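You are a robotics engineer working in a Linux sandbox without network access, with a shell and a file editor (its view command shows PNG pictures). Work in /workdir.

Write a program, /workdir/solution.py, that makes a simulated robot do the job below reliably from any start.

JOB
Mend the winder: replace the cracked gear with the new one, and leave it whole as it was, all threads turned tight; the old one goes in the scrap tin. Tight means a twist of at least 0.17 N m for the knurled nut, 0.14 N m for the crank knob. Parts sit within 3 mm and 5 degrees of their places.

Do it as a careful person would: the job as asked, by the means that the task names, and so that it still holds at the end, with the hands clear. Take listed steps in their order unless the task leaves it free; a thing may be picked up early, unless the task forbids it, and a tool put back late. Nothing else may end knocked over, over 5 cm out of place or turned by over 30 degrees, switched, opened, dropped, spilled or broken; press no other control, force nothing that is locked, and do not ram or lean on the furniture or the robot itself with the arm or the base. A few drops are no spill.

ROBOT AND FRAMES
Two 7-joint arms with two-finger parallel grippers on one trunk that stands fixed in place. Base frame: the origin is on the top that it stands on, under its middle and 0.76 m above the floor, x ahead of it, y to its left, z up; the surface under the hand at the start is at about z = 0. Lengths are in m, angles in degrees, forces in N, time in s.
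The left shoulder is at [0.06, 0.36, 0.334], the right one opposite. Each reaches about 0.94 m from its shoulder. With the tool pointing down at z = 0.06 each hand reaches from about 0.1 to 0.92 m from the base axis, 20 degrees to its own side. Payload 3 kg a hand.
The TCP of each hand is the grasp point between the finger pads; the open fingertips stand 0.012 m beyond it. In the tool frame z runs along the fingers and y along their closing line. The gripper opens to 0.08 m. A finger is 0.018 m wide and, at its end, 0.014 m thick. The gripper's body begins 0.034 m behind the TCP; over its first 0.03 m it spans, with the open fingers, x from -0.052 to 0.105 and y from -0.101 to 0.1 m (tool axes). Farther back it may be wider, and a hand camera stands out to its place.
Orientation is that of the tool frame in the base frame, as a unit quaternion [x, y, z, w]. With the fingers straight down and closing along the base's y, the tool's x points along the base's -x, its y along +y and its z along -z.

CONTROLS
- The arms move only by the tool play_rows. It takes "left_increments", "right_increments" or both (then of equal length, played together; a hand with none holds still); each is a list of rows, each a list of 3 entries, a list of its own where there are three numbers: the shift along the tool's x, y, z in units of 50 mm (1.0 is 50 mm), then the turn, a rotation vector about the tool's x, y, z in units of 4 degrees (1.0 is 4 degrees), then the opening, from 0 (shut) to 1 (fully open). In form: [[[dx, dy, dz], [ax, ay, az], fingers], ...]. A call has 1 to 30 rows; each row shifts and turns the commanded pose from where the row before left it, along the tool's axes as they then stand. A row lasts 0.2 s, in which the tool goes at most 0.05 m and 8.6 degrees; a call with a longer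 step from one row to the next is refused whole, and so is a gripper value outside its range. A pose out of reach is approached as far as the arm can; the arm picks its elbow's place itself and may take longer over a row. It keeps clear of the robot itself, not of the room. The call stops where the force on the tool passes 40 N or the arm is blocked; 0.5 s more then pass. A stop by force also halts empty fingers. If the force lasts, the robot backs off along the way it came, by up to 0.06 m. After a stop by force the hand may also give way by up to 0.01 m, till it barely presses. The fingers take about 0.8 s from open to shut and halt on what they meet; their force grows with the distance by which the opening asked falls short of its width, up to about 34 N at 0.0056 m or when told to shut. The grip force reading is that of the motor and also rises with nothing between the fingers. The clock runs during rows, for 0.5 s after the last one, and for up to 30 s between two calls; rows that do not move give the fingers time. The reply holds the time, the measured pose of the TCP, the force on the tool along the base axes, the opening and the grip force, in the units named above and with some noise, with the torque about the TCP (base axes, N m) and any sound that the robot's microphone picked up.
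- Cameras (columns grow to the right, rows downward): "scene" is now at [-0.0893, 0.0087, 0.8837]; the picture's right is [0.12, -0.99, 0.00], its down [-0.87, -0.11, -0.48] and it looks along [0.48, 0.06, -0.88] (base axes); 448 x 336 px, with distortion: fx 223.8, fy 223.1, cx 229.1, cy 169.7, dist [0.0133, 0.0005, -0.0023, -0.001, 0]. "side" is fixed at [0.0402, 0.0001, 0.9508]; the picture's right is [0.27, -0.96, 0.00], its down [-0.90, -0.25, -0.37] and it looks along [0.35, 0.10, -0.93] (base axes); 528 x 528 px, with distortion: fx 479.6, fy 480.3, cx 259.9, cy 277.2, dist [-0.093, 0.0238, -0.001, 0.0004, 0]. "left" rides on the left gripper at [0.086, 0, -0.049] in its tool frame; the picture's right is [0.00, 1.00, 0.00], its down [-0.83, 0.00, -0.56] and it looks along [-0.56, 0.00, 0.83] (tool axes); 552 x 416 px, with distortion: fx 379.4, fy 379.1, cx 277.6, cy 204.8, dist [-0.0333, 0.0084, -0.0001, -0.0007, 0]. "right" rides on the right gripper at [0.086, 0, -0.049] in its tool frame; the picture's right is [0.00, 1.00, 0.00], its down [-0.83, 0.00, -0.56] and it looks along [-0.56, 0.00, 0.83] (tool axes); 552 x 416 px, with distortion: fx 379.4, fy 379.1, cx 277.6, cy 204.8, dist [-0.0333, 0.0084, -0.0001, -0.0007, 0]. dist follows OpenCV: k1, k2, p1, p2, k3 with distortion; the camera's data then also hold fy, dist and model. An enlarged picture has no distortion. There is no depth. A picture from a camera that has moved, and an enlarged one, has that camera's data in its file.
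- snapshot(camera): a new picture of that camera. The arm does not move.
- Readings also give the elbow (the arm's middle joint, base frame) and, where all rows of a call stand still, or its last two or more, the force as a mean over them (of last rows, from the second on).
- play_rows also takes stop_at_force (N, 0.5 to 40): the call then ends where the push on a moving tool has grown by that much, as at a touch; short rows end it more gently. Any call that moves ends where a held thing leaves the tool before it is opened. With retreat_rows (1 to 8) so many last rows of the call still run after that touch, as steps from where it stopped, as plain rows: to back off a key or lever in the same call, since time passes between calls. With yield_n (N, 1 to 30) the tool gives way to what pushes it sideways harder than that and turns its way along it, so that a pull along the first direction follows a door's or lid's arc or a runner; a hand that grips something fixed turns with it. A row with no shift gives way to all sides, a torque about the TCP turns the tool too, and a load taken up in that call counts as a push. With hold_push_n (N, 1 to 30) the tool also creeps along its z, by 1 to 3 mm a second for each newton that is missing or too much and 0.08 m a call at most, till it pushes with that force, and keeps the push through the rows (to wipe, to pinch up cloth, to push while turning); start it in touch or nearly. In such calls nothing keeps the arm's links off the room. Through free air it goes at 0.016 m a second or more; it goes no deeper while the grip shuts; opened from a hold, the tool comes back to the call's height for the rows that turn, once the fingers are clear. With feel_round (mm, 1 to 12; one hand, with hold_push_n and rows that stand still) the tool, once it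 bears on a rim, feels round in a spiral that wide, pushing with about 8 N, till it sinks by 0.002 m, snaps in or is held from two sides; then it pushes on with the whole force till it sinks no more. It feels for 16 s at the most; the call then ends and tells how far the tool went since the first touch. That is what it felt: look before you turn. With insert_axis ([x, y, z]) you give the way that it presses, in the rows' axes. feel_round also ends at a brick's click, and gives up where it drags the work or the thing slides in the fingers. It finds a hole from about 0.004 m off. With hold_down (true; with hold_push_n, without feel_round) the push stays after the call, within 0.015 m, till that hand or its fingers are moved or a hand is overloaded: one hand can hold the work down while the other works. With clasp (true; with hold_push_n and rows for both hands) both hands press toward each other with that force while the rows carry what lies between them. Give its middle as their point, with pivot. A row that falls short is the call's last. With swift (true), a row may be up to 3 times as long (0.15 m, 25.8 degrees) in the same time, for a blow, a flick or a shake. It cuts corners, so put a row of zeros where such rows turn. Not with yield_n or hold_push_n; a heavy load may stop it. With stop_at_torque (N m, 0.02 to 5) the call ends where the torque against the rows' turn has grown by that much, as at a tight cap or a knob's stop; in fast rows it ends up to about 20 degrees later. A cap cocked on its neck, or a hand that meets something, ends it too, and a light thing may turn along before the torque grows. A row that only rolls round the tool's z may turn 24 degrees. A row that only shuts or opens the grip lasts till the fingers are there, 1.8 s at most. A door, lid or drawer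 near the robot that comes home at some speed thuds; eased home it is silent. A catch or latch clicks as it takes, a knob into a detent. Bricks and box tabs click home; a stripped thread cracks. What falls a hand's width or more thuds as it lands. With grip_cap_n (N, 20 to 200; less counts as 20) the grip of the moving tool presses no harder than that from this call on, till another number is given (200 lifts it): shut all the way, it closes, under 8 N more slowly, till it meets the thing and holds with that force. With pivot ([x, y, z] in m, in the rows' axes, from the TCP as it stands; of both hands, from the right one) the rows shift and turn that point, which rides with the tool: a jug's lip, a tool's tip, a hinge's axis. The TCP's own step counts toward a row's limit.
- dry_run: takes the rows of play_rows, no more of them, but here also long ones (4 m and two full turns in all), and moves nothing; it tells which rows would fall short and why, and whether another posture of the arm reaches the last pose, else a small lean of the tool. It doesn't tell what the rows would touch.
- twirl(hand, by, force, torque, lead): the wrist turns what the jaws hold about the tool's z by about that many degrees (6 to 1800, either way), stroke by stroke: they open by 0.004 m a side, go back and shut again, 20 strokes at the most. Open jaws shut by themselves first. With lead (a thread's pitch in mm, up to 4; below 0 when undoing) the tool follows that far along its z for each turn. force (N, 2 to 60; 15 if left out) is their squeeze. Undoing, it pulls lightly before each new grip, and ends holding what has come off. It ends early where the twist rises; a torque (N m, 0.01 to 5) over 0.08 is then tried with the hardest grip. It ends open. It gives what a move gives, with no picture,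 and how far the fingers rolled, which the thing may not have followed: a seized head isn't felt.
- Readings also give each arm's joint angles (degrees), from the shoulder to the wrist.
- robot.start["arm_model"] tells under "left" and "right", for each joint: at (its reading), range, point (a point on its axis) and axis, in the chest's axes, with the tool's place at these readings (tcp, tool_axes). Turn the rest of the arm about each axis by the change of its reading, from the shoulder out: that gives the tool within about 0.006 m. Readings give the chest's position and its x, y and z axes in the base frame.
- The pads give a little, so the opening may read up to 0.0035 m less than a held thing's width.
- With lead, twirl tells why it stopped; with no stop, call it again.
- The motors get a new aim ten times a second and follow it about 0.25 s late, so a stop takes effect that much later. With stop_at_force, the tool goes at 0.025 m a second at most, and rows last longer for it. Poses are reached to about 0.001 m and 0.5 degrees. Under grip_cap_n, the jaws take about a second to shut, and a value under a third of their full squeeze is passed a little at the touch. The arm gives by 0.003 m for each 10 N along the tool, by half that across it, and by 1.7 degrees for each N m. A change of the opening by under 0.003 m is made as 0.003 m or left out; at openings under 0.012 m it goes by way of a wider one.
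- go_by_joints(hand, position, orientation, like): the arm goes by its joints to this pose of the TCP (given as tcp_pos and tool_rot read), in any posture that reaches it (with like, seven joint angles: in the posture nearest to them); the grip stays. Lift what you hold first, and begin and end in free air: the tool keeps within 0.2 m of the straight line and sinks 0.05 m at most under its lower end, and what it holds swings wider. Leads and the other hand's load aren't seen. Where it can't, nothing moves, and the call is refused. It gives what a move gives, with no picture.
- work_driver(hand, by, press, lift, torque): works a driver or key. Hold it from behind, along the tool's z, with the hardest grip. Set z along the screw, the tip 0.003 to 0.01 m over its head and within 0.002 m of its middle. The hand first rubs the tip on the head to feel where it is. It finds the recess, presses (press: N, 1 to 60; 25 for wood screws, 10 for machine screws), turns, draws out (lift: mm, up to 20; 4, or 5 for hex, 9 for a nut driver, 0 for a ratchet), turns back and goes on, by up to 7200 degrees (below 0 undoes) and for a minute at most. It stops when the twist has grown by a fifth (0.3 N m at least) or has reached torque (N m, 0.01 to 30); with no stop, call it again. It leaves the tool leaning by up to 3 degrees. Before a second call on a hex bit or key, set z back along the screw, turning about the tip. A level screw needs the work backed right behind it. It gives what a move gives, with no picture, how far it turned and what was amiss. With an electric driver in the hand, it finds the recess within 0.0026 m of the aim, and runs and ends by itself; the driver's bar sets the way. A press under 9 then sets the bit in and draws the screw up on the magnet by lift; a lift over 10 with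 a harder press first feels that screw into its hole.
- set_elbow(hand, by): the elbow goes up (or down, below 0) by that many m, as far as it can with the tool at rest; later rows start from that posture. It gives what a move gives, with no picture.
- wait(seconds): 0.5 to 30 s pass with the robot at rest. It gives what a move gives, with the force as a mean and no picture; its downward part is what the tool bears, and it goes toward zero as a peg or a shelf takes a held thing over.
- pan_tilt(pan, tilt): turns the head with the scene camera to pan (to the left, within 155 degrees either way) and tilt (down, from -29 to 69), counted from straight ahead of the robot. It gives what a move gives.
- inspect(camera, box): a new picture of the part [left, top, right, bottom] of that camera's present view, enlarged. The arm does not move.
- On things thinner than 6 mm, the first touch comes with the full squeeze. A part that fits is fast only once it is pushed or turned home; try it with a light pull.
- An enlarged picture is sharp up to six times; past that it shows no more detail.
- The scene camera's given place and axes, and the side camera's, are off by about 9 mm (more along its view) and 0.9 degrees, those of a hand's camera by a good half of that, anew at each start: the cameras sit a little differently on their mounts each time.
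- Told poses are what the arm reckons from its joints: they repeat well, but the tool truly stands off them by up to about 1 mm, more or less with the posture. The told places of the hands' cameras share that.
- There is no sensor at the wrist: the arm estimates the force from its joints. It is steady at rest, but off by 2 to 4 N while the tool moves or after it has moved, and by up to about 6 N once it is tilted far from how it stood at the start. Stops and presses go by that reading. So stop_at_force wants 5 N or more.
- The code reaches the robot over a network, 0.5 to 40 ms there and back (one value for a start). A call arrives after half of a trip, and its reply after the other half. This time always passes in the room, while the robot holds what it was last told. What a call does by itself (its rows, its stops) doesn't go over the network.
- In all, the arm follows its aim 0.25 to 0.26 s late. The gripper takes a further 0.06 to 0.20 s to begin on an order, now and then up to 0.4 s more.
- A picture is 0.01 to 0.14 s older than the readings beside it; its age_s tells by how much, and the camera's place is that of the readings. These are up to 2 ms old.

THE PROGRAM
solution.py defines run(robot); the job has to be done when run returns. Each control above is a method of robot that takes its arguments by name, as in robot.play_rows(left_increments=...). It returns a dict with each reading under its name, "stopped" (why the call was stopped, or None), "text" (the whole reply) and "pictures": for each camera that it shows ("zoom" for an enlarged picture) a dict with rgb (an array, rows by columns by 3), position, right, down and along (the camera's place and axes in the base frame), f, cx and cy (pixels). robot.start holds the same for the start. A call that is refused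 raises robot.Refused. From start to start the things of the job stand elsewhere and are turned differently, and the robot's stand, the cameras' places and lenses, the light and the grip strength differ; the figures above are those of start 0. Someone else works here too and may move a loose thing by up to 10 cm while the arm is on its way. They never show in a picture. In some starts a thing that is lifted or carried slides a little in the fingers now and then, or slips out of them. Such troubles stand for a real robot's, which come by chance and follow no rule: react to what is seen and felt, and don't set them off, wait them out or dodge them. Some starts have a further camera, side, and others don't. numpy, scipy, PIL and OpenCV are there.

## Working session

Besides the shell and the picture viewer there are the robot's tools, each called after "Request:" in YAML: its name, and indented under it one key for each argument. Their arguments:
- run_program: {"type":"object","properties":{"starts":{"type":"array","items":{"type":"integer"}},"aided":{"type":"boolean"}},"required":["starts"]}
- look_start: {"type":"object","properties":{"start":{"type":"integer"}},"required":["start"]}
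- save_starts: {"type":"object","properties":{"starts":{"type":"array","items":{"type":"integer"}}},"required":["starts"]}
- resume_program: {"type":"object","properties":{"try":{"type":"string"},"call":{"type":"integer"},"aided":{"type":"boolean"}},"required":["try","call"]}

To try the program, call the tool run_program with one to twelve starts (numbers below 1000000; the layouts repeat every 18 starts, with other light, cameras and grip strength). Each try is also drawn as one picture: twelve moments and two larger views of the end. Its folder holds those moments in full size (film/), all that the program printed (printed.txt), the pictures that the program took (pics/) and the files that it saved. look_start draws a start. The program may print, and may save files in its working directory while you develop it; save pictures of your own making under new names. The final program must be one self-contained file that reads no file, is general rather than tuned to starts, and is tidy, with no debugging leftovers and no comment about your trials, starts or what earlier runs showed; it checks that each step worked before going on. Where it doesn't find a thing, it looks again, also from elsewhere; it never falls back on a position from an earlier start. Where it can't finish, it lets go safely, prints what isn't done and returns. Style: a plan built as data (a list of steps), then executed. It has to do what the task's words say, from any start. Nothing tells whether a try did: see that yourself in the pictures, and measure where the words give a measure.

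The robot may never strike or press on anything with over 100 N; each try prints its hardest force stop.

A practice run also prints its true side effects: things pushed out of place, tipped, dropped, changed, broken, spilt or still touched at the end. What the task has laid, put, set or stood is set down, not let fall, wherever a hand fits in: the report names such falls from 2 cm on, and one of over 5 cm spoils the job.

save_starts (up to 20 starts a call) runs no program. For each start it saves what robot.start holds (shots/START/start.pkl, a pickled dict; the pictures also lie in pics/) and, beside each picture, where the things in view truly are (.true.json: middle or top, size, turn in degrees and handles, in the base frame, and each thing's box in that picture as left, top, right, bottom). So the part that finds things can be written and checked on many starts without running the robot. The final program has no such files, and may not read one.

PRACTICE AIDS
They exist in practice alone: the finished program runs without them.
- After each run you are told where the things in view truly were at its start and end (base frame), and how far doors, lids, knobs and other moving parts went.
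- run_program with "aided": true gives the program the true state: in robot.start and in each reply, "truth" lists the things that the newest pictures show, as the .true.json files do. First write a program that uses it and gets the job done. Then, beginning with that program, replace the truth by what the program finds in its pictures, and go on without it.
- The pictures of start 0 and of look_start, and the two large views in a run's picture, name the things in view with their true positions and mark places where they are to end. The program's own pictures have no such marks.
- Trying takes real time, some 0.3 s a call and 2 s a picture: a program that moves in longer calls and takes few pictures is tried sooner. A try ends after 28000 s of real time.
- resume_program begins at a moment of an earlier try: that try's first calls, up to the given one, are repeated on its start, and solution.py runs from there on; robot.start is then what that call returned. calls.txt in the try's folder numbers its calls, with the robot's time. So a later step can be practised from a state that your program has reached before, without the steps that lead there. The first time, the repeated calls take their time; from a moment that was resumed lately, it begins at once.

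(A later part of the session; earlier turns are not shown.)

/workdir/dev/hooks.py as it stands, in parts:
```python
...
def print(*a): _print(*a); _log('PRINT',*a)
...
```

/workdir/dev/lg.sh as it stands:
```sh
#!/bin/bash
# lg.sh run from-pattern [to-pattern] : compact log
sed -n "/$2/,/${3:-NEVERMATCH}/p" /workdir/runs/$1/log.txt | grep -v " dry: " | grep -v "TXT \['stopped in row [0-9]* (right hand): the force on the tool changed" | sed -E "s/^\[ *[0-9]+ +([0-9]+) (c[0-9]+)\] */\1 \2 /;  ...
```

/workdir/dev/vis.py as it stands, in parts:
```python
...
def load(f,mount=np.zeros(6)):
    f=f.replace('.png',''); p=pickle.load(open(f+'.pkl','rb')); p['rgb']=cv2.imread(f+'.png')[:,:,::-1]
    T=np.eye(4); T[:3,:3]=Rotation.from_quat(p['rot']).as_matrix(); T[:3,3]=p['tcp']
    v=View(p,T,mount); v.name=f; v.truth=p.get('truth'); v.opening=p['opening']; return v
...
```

```bash
cd /workdir && W=190 dev/lg.sh 019_start14 "STEP 12" "STEP 14" | head -70; head -5 runs/019_start14/calls.txt
```

```text
440 c222 === STEP 12 put on new gear
448 c224 play 28 at [352.6 99.7 101.8 89.8 0.2] e [0.2 0. -1.1 -0.2 0.2] F [-4.4 1.8 1.] Mz 0.4 op 0.08 0.0
448 c225 043_idler_pin OK sup [0.79, 0.9] [352.4 99.7 24.4] y-0.0 d [0. 0.1 -0.] y-0.1 base d [-0. 0.1 0.] y-0.1
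453 c228 play 16 at [216.7 -157.4 87.5 89.9 0.4] e [0.8 -1. 0.4 -0.1 0.4] F [0.1 0.5 1.2] Mz 0.22 op 0.0324 0.0
453 c229 044_new_gear OK sup [0.95] [215.6 -156.8 8.7] y-10.5 d [-0.2 -0.4 0.1] y-0.0 base d [0. 0. 0.] y0.0 TRUE [0.216, -0.156, 0.018] y2.0 t0 [0.008, 0.029]
458 c231 play 15 sf8 at [215.8 -157.4 27.5 90.3 -0.1] e [0.2 -0.6 0.3 0.3 -0.1] F [-0.8 2.5 1.8] Mz 0.31 op 0.0324 0.2
459 c232 play 1 cap200 at [215.8 -157.4 27.5 90.3 -0.1] e [0.2 -0.6 0.3 0.3 -0.1] F [-0.8 2.5 2.] Mz 0.31 op 0.0199 31.8
459 c233 045_hand_new_gear sup 0.96 shift [-0.24 -0.23 -0.03] turn [0.25 -0.4 0.02] TRUE [0.216, -0.156, 0.018] y2.0 t1 [0.008, 0.029]
460 c234 play 3 sf15 at [215.9 -157.2 37.8 90.3 0.1] e [0.3 -0.4 0.6 0.3 0.1] F [0.1 1.8 -1.5] Mz 0.03 op 0.0199 31.4
460 c238 PRINT put on new gear: the arm finds no way
462 c239 play 3 sf15 at [215.7 -156.8 47.4 90.3 -0.1] e [0.1 0. 0.2 0.3 -0.1] F [-2.5 0.7 -0.6] Mz 0.0 op 0.0199 32.5
464 c242 play 7 at [292.8 -142.3 57. 89.8 -0.] e [0.4 -0.4 -0.3 0.1 0.1] F [-3.2 2.5 0.2] Mz 0.15 op 0.0199 31.7
464 c243 046_hand_new_gear sup 0.97 shift [0.01 -0.03 -0.41] turn [0.11 -0.05 0.07] TRUE [0.293, -0.141, 0.048] y2.0 t1 [0.037, 0.059]
467 c244 play 12 sf6 at [292.3 -141.7 27.8 89.8 0.] e [-0.1 0.2 4.6 0.1 0.1] F [-0.3 3.7 1.7] Mz 0.23 op 0.0198 32.2
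469 c245 play 5 at [292.1 -142. 87.5 89.8 0.] e [-0.2 -0.3 -0.3 0. 0.] F [-0.6 -0.7 -1.1] Mz -0.1 op 0.0318 0.0
469 c246 047_new_gear OK sup [0.96] [291.9 -141.4 8.7] y-10.8 d [-0.5 -0.2 0.3] y0.2 base d [0. 0. 0.] y0.0 TRUE [0.293, -0.141, 0.018] y2.0 t0 [0.008, 0.029]
474 c248 play 14 at [353.3 99.1 103.3 89.7 -0.] e [0.9 -0.6 0.4 -0.3 -0.] F [-3.2 1.5 -1.3] Mz 0.12 op 0.08 0.1
474 c249 048_idler_pin OK sup [0.82, 0.9] [352.3 99.8 24.4] y-0.0 d [-0.1 0. -0.] y-0.0 base d [-0.1 0. 0.] y-0.0
478 c252 play 14 at [291.5 -141.4 87.2 89.8 -0.] e [-0.3 -0. 0. -0.2 -0.] F [-1.8 2.7 0.4] Mz 0.11 op 0.0316 0.1
478 c253 049_new_gear OK sup [0.96] [292.1 -141.4 8.5] y-10.8 d [0.2 0.1 -0.2] y0.0 base d [0. -0. 0.] y-0.0 TRUE [0.293, -0.141, 0.018] y2.0 t0 [0.008, 0.029]
482 c255 play 15 sf8 at [292. -141. 27.2 89.7 -0.] e [-0.1 0.4 0.2 -0.3 -0.] F [-1. 1.3 3.3] Mz 0.23 op 0.0316 0.1
483 c256 play 1 cap200 at [291.9 -140.9 27.2 89.7 -0.] e [-0.2 0.5 0.2 -0.3 -0.] F [-1.1 1.4 3.3] Mz 0.23 op 0.0201 31.8
483 c257 050_hand_new_gear sup 0.97 shift [-0.23 0.08 -0.02] turn [0.16 0.13 0.01] TRUE [0.292, -0.141, 0.018] y2.0 t0 [0.008, 0.029]
484 c258 play 3 sf15 at [292.6 -141.9 37. 89.7 -0.] e [0.5 -0.5 -0. -0.3 -0.] F [-1.4 1.3 0.2] Mz -0.09 op 0.0201 31.9
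489 c260 play 17 at [352.3 100. 100. 100.6 -0.1] e [0.2 -0.2 0. 0. -0.1] F [-1.4 0.8 1.9] Mz 0.4 op 0.0201 31.5
489 c261 051_hand_new_gear sup 0.98 shift [-0.58 0.04 -0.03] turn [0.15 -0.02 -0.04] TRUE [0.352, 0.101, 0.091] y13.0 t0 [0.081, 0.101]
494 c262 play 22 sf6 at [352.5 100. 43.4 100.6 -0.1] e [0.3 -0.2 4.3 0.1 -0.1] F [-1.2 1.5 3.] Mz 0.28 op 0.0201 32.0
495 c263 play 5 at [351.8 100.3 103.3 100.6 -0.1] e [-0.7 0.3 -0.1 0. 0.] F [-1.8 0.6 -1.] Mz 0.1 op 0.0321 0.1
495 c264 052_new_gear OK sup [0.83, 0.96] [351.7 99.5 24.6] y0.1 d [-0.6 -0.2 0.2] y0.0 base d [-0.6 -0.2 0.1] y-0.1 TRUE [0.352, 0.1, 0.034] y13.0 t0 [0.024, 0.045]
495 c264 === STEP 13 put on plate
498 c266 play 5 at [350.9 78.8 113.2 89.8 -0.2] e [-0.8 0.3 0.2 -0.1 -0.2] F [-0.1 2.5 0.2] Mz 0.09 op 0.08 0.1
498 c267 053_base OK sup [0.65, 0.66] [352.3 78.2 8.7] y0.0 d [0.7 -0.3 0.2] y0.1 base d [0.7 -0.3 0.2] y0.1
503 c270 play 10 at [239.7 190.7 74. 90.2 0.2] e [-0.7 0.1 -0.7 -0.2 0.2] F [-1.5 0.9 1.3] Mz 0.28 op 0.048 0.0
503 c271 054_plate OK sup [0.97] [240.3 190.5 8.3] y0.4 d [-0.1 -0. 0.1] y0.0 base d [0. 0. 0.] y-0.0 TRUE [0.241, 0.191, 0.013] y-90.0 t0 [0.008, 0.018]
508 c273 play 16 sf8 at [240.5 190.6 15.1 90.2 0.2] e [0.2 0. 0.3 -0.2 0.2] F [-2.1 2. 1.2] Mz 0.13 op 0.048 0.1
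509 c274 play 1 cap200 at [240.5 190.5 15. 90.6 0.2] e [0.2 -0.1 0.2 0.2 0.2] F [-2.2 1.7 0.7] Mz 0.28 op 0.0358 32.1
509 c275 055_hand_plate sup 1.00 shift [-0.33 -0.01 -0.04] turn [0.03 -0.03 -0.03] TRUE [0.241, 0.191, 0.013] y-90.0 t0 [0.008, 0.018]
510 c276 play 2 sf15 at [240.8 190. 25. 90.7 0.2] e [0.5 -0.6 0.2 0.4 0.2] F [-1.2 0.6 -4.2] Mz -0.07 op 0.0358 32.1
514 c278 play 13 at [351.9 78.6 98.6 90.3 0.1] e [-0.4 0.4 -0.5 0.1 -0.1] F [-1.6 1.9 -1.8] Mz 0.28 op 0.0358 32.1
514 c279 056_hand_plate sup 1.00 shift [0.09 -0.1 0.01] turn [-0.05 -0.14 -0.08] TRUE [0.352, 0.079, 0.097] y-90.0 t0 [0.092, 0.102]
518 c280 play 20 sf6 at [352. 78.6 58.1 90.3 0.6] e [-0.3 0.5 8.7 0.1 0.4] F [-0.7 1.1 -2.2] Mz 0.23 op 0.0358 31.8
519 c281 play 1 at [351.9 78.8 59.8 90.3 0.] e [-0.1 0.2 -0.3 -0. -0.6] F [-0.7 0.9 -3.4] Mz 0.13 op 0.0358 32.2
521 c282 play 8 sf9 at [352.7 78.7 53.2 90.3 -0.2] e [0.3 0.5 3.8 0.1 -0.4] F [-2.7 -0.5 -1.6] Mz 0.22 op 0.0358 32.1
523 c283 play 5 at [352.3 77.8 112.5 90.3 -0.2] e [-0.3 -0.9 -0.7 -0. 0.] F [-1.1 1.1 -2.9] Mz 0.12 op 0.0478 0.1
523 c284 057_plate OK sup [0.72, 0.97] [352.1 77.7 46.5] y0.1 d [-0.3 -0.5 -0.3] y0.1 base d [-0.2 -0.5 -0.1] y0.1 TRUE [0.353, 0.078, 0.051] y-90.0 t0 [0.046, 0.056]
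523 c284 === STEP 14 put on left nut
1 5.4 s play_rows
2 5.5 s dry_run
3 5.6 s dry_run
4 10.1 s play_rows
5 10.2 s inspect
```

```bash
cd /workdir && W=200 dev/lg.sh 019_start11 "STEP 13" | head -70; for s in 0 5 8; do W=200 dev/lg.sh 019_start$s "STEP 13" "STEP 14" | tail -8; done
```

```text
454 c229 === STEP 13 put on plate
457 c231 play 4 at [307.5 131.9 112.4 90. 0.1] e [0.4 -0.5 -0.2 0. 0.1] F [-1. 0.3 -0.5] Mz 0.01 op 0.08 0.1
457 c232 048_base OK sup [0.68, 0.73] [306.5 132.3 8.] y0.2 d [-0.7 -0.2 -0.1] y0.2 base d [-0.7 -0.2 -0.1] y0.2
461 c235 play 10 at [195.9 244. 75.1 90. -0.2] e [-0.2 -0.6 0.7 0. -0.2] F [-1.6 -1.4 -0.6] Mz -0.04 op 0.048 0.1
461 c236 049_plate OK sup [0.97] [196.1 244.7 7.9] y-0.0 d [0. 0.1 0.] y0.0 base d [-0. 0. 0.] y0.0 TRUE [0.195, 0.244, 0.013] y-90.0 t0 [0.008, 0.018]
465 c238 play 16 sf8 at [195.9 245.1 14.8 90. -0.2] e [-0.2 0.4 0.4 0. -0.2] F [-0.9 0.1 0.4] Mz 0.13 op 0.048 0.1
467 c239 play 1 cap200 at [195.9 245.1 14.8 90. -0.2] e [-0.2 0.4 0.4 0. -0.2] F [-0.8 0.3 0.3] Mz 0.1 op 0.0357 39.0
467 c240 050_hand_plate sup 1.00 shift [0.57 0.01 -0.17] turn [0. -0.15 -0.03] TRUE [0.196, 0.244, 0.013] y-90.0 t0 [0.008, 0.018]
468 c241 play 2 sf15 at [196.2 244.6 24.8 90. -0.2] e [0.1 -0.1 0.4 0. -0.2] F [-1.8 -0.8 -4.] Mz -0.09 op 0.0357 39.1
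471 c243 play 13 at [306.9 133.3 99. 90.2 0.1] e [0.4 0.6 0.1 -0.1 0.3] F [-2.2 0.6 -2.5] Mz -0.12 op 0.0357 38.8
471 c244 051_hand_plate sup 1.00 shift [0.01 -0.09 0.2] turn [-0.15 0.11 0.08] TRUE [0.307, 0.132, 0.097] y-90.0 t0 [0.091, 0.103]
476 c245 play 21 sf6 at [306.1 132.6 57.8 90.3 0.2] e [-0.4 -0.1 8.9 0.1 0.4] F [-1.5 -0.9 -1.2] Mz 0.01 op 0.0357 38.5
476 c246 play 1 at [306.1 132.8 60. 90.2 -0.4] e [0. 0.3 0.2 -0.2 -0.6] F [-1.9 -0.6 -3.2] Mz -0.06 op 0.0357 38.8
478 c247 play 8 sf9 at [306.6 133. 57.9 90.2 -0.] e [0.1 0.3 9. -0.1 0.2] F [-1.8 -0.8 -2.7] Mz -0.01 op 0.0357 38.6
479 c248 play 1 at [306.8 133. 59.7 90.2 0.] e [0.2 0. -0.2 0. 0.] F [-2.4 -0.2 -2.8] Mz -0.14 op 0.0357 38.9
479 c248 PRINT put on plate: the plate does not go down on the base
480 c249 play 3 sf15 at [306.7 132.8 69.7 90.2 -0.6] e [0.1 -0.2 -0.2 0. -0.6] F [-2.1 -0.2 -4.1] Mz -0.17 op 0.0357 39.0
484 c252 play 13 at [195.8 243.7 45.2 90.6 -0.4] e [0.7 -0.5 0.3 0.4 -0.2] F [-2. -1.7 -1.9] Mz -0.1 op 0.0357 38.9
484 c253 052_hand_plate sup 1.00 shift [-0.15 0.07 0.32] turn [-1.69 -0.16 -0.13] TRUE [0.196, 0.243, 0.043] y-89.0 t2 [0.034, 0.053]
487 c254 play 12 sf6 at [195.2 244.5 14.6 90.6 -2.1] e [-0.1 0.4 4. 0.3 -0.2] F [-1.4 -0.2 -1.2] Mz 0.1 op 0.0357 39.4
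488 c255 play 5 at [195.6 244.2 74.5 90.6 -2.1] e [0.4 -0.3 -0.1 0. 0.] F [-2.6 -0.3 -2.1] Mz -0.08 op 0.0477 0.0
488 c256 053_plate OK sup [0.96] [195.9 244.2 7.9] y0.5 d [0.8 0.3 -0.1] y0.3 base d [-0. 0. 0.] y0.0 TRUE [0.195, 0.244, 0.013] y-89.0 t0 [0.008, 0.018]
492 c258 play 10 at [305.7 131.2 112.7 90. -0.2] e [-0.8 -1. 0.2 -0.2 -0.2] F [-1.5 0.6 -0.6] Mz -0.09 op 0.0797 0.2
492 c259 054_base OK sup [0.69, 0.74] [306.7 131.7 8.1] y0.2 d [0.2 -0.5 0.1] y-0.0 base d [0.2 -0.5 0.1] y-0.0
496 c262 play 10 at [196.1 243.9 74.3 90. 0.] e [0.1 -0.3 -0.1 -0.5 0.] F [-0.6 0.1 0.5] Mz -0.06 op 0.0477 0.0
496 c263 055_plate OK sup [0.95] [196.1 244.3 8.] y0.5 d [0.2 0.1 0.1] y0.0 base d [0. -0. 0.] y0.0 TRUE [0.195, 0.244, 0.013] y-89.0 t0 [0.008, 0.018]
500 c265 play 15 sf8 at [196.5 243.9 14.2 90.5 -0.] e [0.4 -0.4 -0.3 0. -0.] F [-0.8 -0.8 0.1] Mz 0.09 op 0.0477 0.0
502 c266 play 1 cap200 at [196.6 243.9 14.3 90.5 -0.1] e [0.5 -0.3 -0.2 0. -0.1] F [-1.1 -1.1 0.2] Mz 0.03 op 0.0357 39.2
502 c267 056_hand_plate sup 1.00 shift [0.85 -0.17 -0.39] turn [-0.05 -0.15 0.01] TRUE [0.196, 0.244, 0.013] y-89.0 t0 [0.008, 0.018]
503 c268 play 3 sf15 at [196. 243.8 24.4 90.5 -0.] e [-0.1 -0.5 -0.1 0. -0.] F [-1.7 -0.2 -4.1] Mz -0.22 op 0.0357 39.0
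506 c270 play 13 at [306.1 131.4 98.8 90.2 0.2] e [-0.6 -0. 0.6 -0. 0.2] F [-1.7 0.1 -2.8] Mz -0.11 op 0.0357 39.2
506 c271 057_hand_plate sup 0.99 shift [0.05 0.06 0.49] turn [0.33 -0.34 -0.04] TRUE [0.306, 0.131, 0.098] y-90.0 t0 [0.092, 0.103]
511 c272 play 20 sf6 at [306.5 131.6 57.4 90.2 0.6] e [-0.2 0.2 9. -0. 0.7] F [-0.8 -0.5 -2.5] Mz 0.0 op 0.0357 39.5
512 c273 play 1 at [306.6 131.4 59.4 90.2 0.1] e [0.1 -0.2 -0. -0. -0.6] F [-1.5 -1.2 -3.9] Mz 0.1 op 0.0357 39.1
513 c274 play 8 sf9 at [306.3 131.4 57.8 90.2 -0.3] e [-0.4 0.1 9.4 -0. -0.2] F [-1.9 0.2 -1.3] Mz 0.0 op 0.0357 38.9
514 c275 play 1 at [306.3 131.7 58.9 90.2 -0.6] e [0. 0.2 -0.9 -0. -0.2] F [-1.9 -0.7 -3.2] Mz -0.16 op 0.0357 39.0
514 c275 PRINT put on plate: the plate does not go down on the base
515 c276 play 2 sf15 at [306.9 131.3 69.3 90.2 -0.4] e [0.6 -0.1 -0.5 0. -0.1] F [-2.3 -0.6 -4.] Mz -0.07 op 0.0357 39.7
518 c279 play 13 at [195.5 242.8 44.4 90.2 -0.5] e [0.1 -0.3 0. -0. -0.4] F [-1.4 -0.8 -3.3] Mz 0.04 op 0.0357 39.1
518 c280 058_hand_plate sup 1.00 shift [-0.02 -0.09 0.7] turn [-2.06 -0.33 -0.04] TRUE [0.195, 0.242, 0.043] y-90.0 t2 [0.033, 0.053]
522 c281 play 12 sf6 at [195.5 243.5 14.1 90.2 -2.3] e [0.1 0.6 4.4 -0.1 -0.1] F [-2.1 -0.5 -2.5] Mz 0.05 op 0.0357 38.8
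523 c282 play 5 at [195. 242.8 73.7 90.2 -2.3] e [-0.5 -0.7 -0.4 0. 0.] F [-0.6 -0.9 -1.6] Mz -0.12 op 0.0477 0.2
523 c283 059_plate OK sup [0.95] [196.5 244. 7.9] y0.1 d [1.2 0.6 -0.2] y-0.1 base d [0. -0. 0.] y0.0 TRUE [0.196, 0.243, 0.013] y-90.0 t0 [0.008, 0.018]
527 c285 play 10 at [306.6 131.9 113. 90.3 0.1] e [-0.1 0.2 0.4 0.1 0.1] F [-2. 0.1 -0.5] Mz -0.13 op 0.0797 0.0
527 c286 060_base OK sup [0.73, 0.7] [306.7 131.8 8.2] y0.2 d [0. 0.1 0.1] y-0.0 base d [0. 0.1 0.1] y-0.0
531 c289 play 10 at [197.1 244.2 74.7 90.3 0.1] e [0.6 0.2 0.3 0.2 0.1] F [-0.7 -1. 1.2] Mz -0.16 op 0.0477 0.1
531 c290 061_plate OK sup [0.98] [196.3 243.9 8.1] y0.1 d [-0.3 -0.1 0.2] y0.0 base d [0. 0. 0.] y-0.0 TRUE [0.196, 0.243, 0.013] y-90.0 t0 [0.008, 0.018]
535 c292 play 15 sf8 at [195.7 243.8 14.8 90.3 0.1] e [-0.5 -0.1 0.2 0.2 0.1] F [-1.4 -0.8 0.9] Mz 0.06 op 0.0477 0.1
537 c293 play 1 cap200 at [196.3 243.7 14.8 90.2 0.2] e [-0. -0.2 0.2 0.1 0.2] F [-0.8 -0.5 0.7] Mz -0.02 op 0.0357 39.1
537 c294 062_hand_plate sup 1.00 shift [0.73 -0.32 -0.44] turn [-0.05 -0.22 0.25] TRUE [0.196, 0.243, 0.013] y-90.0 t0 [0.008, 0.018]
538 c295 play 3 sf15 at [196.5 243.7 24.8 90.2 0.3] e [0.2 -0.3 0.2 0.1 0.3] F [-1.8 -1. -3.3] Mz -0.06 op 0.0357 38.4
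541 c297 play 13 at [306.5 130.7 97.8 89.8 -0.] e [-0.2 -0.9 -0.9 -0.1 -0.2] F [-2.3 0.3 -2.9] Mz -0.05 op 0.0357 38.9
541 c298 063_hand_plate sup 0.99 shift [-0.37 0.34 0.36] turn [0.13 -0.25 -0.1] TRUE [0.306, 0.13, 0.096] y-90.0 t0 [0.09, 0.102]
546 c299 play 21 sf6 at [306.3 131.8 57.4 90. 0.2] e [-0.5 0.2 8.5 0. 0.1] F [-1.7 -0.2 -2.2] Mz -0.02 op 0.0357 38.9
546 c300 play 1 at [306.3 131.7 59.9 89.8 0.1] e [0.1 -0.1 0.5 -0.2 -0.2] F [-1.6 0.1 -2.4] Mz -0.08 op 0.0357 38.8
548 c301 play 8 sf9 at [306.5 131.9 58.1 90. -0.] e [-0.2 0.3 9.2 0. -0.2] F [-3.1 0.3 -2.8] Mz -0.14 op 0.0357 38.7
549 c302 play 1 at [306.7 132. 59.5 90. 0.1] e [0.2 0.1 -0.6 0. 0.1] F [-4.3 -0.3 -3.5] Mz -0.16 op 0.0357 38.7
549 c302 PRINT put on plate: the plate does not go down on the base
549 c302 PRINT not done: put on plate, put on left nut, screw home left nut, put on right nut, screw home right nut, put on crank, put on knob, screw home knob, put on cone, withdraw
479 c295 050_hand_plate sup 1.00 shift [-0.03 -0.15 -0.03] turn [-0.11 0.05 0.] TRUE [0.267, 0.354, 0.013] y-90.0 t0 [0.008, 0.018]
480 c296 play 2 sf15 at [266.6 353.7 25.6 90. -0.1] e [0.4 0.2 1. -0.1 -0.1] F [-1.2 -0.6 -0.8] Mz -0.11 op 0.0357 33.8
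484 c298 play 16 at [353.6 177.4 98.4 90.1 -0.1] e [0.1 0.1 -0.6 -0.1 -0.1] F [0.5 -0.3 -0.6] Mz 0.05 op 0.0357 33.9
484 c299 051_hand_plate sup 1.00 shift [-0.05 -0. 0.33] turn [-0.06 -0.32 0.17] TRUE [0.354, 0.178, 0.097] y-90.0 t0 [0.092, 0.102]
489 c300 play 20 sf6 at [353.6 177.8 52.8 90.1 -0.1] e [0.1 0.5 3.7 -0.1 -0.1] F [-1.6 0.1 -1.8] Mz -0.06 op 0.0357 33.8
490 c301 play 5 at [354. 177. 112.7 90.1 -0.1] e [0.4 -0.8 -0.1 0. 0.] F [-1.5 -1.2 -0.2] Mz 0.0 op 0.0478 0.2
490 c302 052_plate OK sup [0.82, 0.98] [353.7 177.7 46.3] y0.1 d [0.2 0.2 -0.1] y0.0 base d [0.2 -0.2 -0.1] y0.0 TRUE [0.354, 0.179, 0.051] y-90.0 t0 [0.046, 0.056]
490 c302 === STEP 14 put on left nut
483 c242 050_hand_plate sup 0.99 shift [0.11 0.01 -0.13] turn [-0. -0.1 0.02] TRUE [0.244, 0.243, 0.013] y-90.0 t0 [0.008, 0.018]
484 c243 play 2 sf15 at [243.5 244.5 24.4 90. -0.] e [-0.4 0.1 0.1 0.1 -0.] F [-1.6 -0.1 -4.5] Mz 0.13 op 0.0357 37.4
487 c245 play 13 at [354.2 131.4 98.7 89.9 0.1] e [-0.4 -0.6 0.2 -0.1 0.1] F [-1.2 0.3 -2.6] Mz 0.08 op 0.0357 36.7
487 c246 051_hand_plate sup 0.99 shift [0.32 0.17 0.21] turn [0.08 -0.23 -0.01] TRUE [0.354, 0.131, 0.098] y-90.0 t0 [0.093, 0.103]
492 c247 play 21 sf6 at [354.6 132.1 52.2 90. -0.] e [-0.1 0.1 3.4 -0.1 -0.] F [-1.2 0.3 -3.9] Mz 0.35 op 0.0357 36.8
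494 c248 play 5 at [354.7 131.9 112.5 89.9 -0.] e [0.1 -0.2 0.3 -0.1 -0.] F [0.1 -0.7 -1.4] Mz 0.07 op 0.0477 0.0
494 c249 052_plate OK sup [0.73, 0.96] [354.9 132.8 46.] y-0.1 d [0.2 0.2 -0.3] y-0.1 base d [0.2 -0. -0.1] y-0.1 TRUE [0.355, 0.132, 0.051] y-90.0 t0 [0.046, 0.056]
494 c249 === STEP 14 put on left nut
483 c351 050_hand_plate sup 1.00 shift [0.15 0.14 -0.49] turn [0.18 0.75 0.02] TRUE [0.194, -0.082, 0.014] y-90.0 t1 [0.008, 0.02]
484 c352 play 3 sf15 at [194.6 -82.3 26. 90.4 -0.2] e [0.4 0. -0. 0.1 -0.2] F [0.2 1.7 -2.6] Mz -0.04 op 0.0357 38.8
488 c354 play 16 at [303.8 126.5 98.2 90.5 -0.1] e [-0. 0.2 -0.2 0. 0.1] F [-0.6 1. -2.2] Mz -0.09 op 0.0357 39.1
488 c355 051_hand_plate sup 1.00 shift [0.09 0.06 -0.05] turn [-0.17 0.03 -0.04] TRUE [0.304, 0.127, 0.097] y-90.0 t1 [0.091, 0.102]
493 c356 play 20 sf6 at [303.6 126.9 52.6 90.5 0.] e [-0.2 0.6 4.1 0. 0.2] F [-1.1 2.1 -2.1] Mz -0.06 op 0.0357 39.0
495 c357 play 5 at [303.9 126.4 113. 90.4 -0.2] e [0.3 -0.5 0.4 -0.1 -0.2] F [2. -0.3 -0.3] Mz -0.07 op 0.0476 0.1
495 c358 052_plate OK sup [0.69, 0.96] [303.8 126.7 46.5] y0.4 d [-0. 0.6 -0.1] y-0.0 base d [-0. -0. -0.] y-0.0 TRUE [0.304, 0.128, 0.051] y-90.0 t0 [0.046, 0.056]
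495 c358 === STEP 14 put on left nut
```

```bash
cd /workdir && python3 - <<'E'
import json,glob
for s in (0,1,5,7):
    f=sorted(glob.glob(f'shots/{s}/pics/*scene*.true.json'))[0]
    d=json.load(open(f)); d=d if isinstance(d,list) else d.get('things',d)
    for t in d:
        if s==0 or 'leaflet' in t['name']: print(s,{k:v for k,v in t.items() if k!='box'})
E
cat runs/019_start0/printed.txt | head -30; ls runs/019_start0/ | grep -v -E "^[0-9]{3}_|state"
```

```text
0 {'name': 'large gear', 'centre': [0.355, 0.13, 0.047], 'size': [0.097, 0.097, 0.045], 'yaw': -90.0, 'tilt': 0, 'foot_top_z': [0.024, 0.069]}
0 {'name': 'new gear', 'centre': [0.295, -0.07, 0.018], 'size': [0.055, 0.054, 0.02], 'yaw': -90.0, 'tilt': 0, 'foot_top_z': [0.008, 0.029]}
0 {'name': 'bridge plate', 'centre': [0.355, 0.18, 0.051], 'size': [0.296, 0.036, 0.01], 'yaw': -90.0, 'tilt': 0, 'foot_top_z': [0.046, 0.056]}
0 {'name': 'crank', 'centre': [0.355, 0.105, 0.081], 'size': [0.079, 0.031, 0.048], 'yaw': -90.0, 'tilt': 1, 'foot_top_z': [0.056, 0.106]}
0 {'name': 'winding cone', 'centre': [0.355, 0.244, 0.105], 'size': [0.08, 0.08, 0.095], 'yaw': -90.0, 'tilt': 0, 'foot_top_z': [0.057, 0.152]}
0 {'name': 'knurled nut', 'centre': [0.355, 0.312, 0.062], 'size': [0.025, 0.025, 0.012], 'yaw': -90.0, 'tilt': 0, 'foot_top_z': [0.056, 0.068]}
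0 {'name': 'knurled nut', 'centre': [0.355, 0.048, 0.062], 'size': [0.025, 0.025, 0.012], 'yaw': -90.0, 'tilt': 0, 'foot_top_z': [0.056, 0.068]}
0 {'name': 'crank knob', 'centre': [0.355, 0.13, 0.08], 'size': [0.025, 0.025, 0.019], 'yaw': -90.0, 'tilt': 0, 'foot_top_z': [0.07, 0.089]}
0 {'name': 'cracked gear', 'centre': [0.355, 0.201, 0.034], 'size': [0.055, 0.054, 0.02], 'yaw': -90.0, 'tilt': 0, 'foot_top_z': [0.024, 0.045]}
0 {'name': 'scrap tin', 'top': [0.445, -0.095, 0.012], 'size': [0.092, 0.092], 'yaw': -90.0}
0 {'name': 'clip jaw', 'centre': [0.838, 0.113, 0.346], 'moves': 'turns', 'axis': [-0.02, -0.72, -0.69], 'pivot': [0.842, 0.117, 0.344], 'now': 1.9, 'shut_open': [-18.0, 28.0]}
0 {'name': 'steel clip', 'centre': [0.847, 0.123, 0.338], 'size': [0.05, 0.051, 0.014], 'yaw': -92.0, 'tilt': 89, 'foot_top_z': [0.303, 0.374]}
0 {'name': 'bottle cap', 'centre': [0.659, 0.555, 0.185], 'size': [0.03, 0.03, 0.012], 'yaw': -78.0, 'tilt': 0, 'foot_top_z': [0.179, 0.191]}
0 {'name': 'winder leaflet', 'centre': [0.659, 0.078, 0.133], 'size': [0.42, 0.193, 0.265], 'yaw': -90.0, 'tilt': 0, 'foot_top_z': [0.0, 0.265]}
0 {'name': 'phone charger', 'centre': [0.81, -0.154, 0.126], 'size': [0.036, 0.026, 0.056], 'yaw': -90.0, 'tilt': 90, 'foot_top_z': [0.113, 0.139]}
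0 {'name': 'aerial cable end', 'centre': [0.831, 0.217, 0.363], 'corners': [[0.835, 0.257, 0.289], [0.835, 0.257, 0.289], [0.829, 0.181, 0.439], [0.829, 0.181, 0.439]], 'top_z': 0.439}
put on left nut: the left nut is not seen in its place
the left nut holds a twist of 0.28 N m
the right nut holds a twist of 0.26 N m
put on crank: the crank has slid in the fingers
put on crank: stopped in row 4 (right hand): the held thing left the tool; the commanded pose is now the measured one
put on crank: the crank is nowhere to be seen
not done: put on crank, put on knob, screw home knob, put on cone, withdraw
calls.txt
film
film.png
log.txt
pics
printed.txt
solution.py
```

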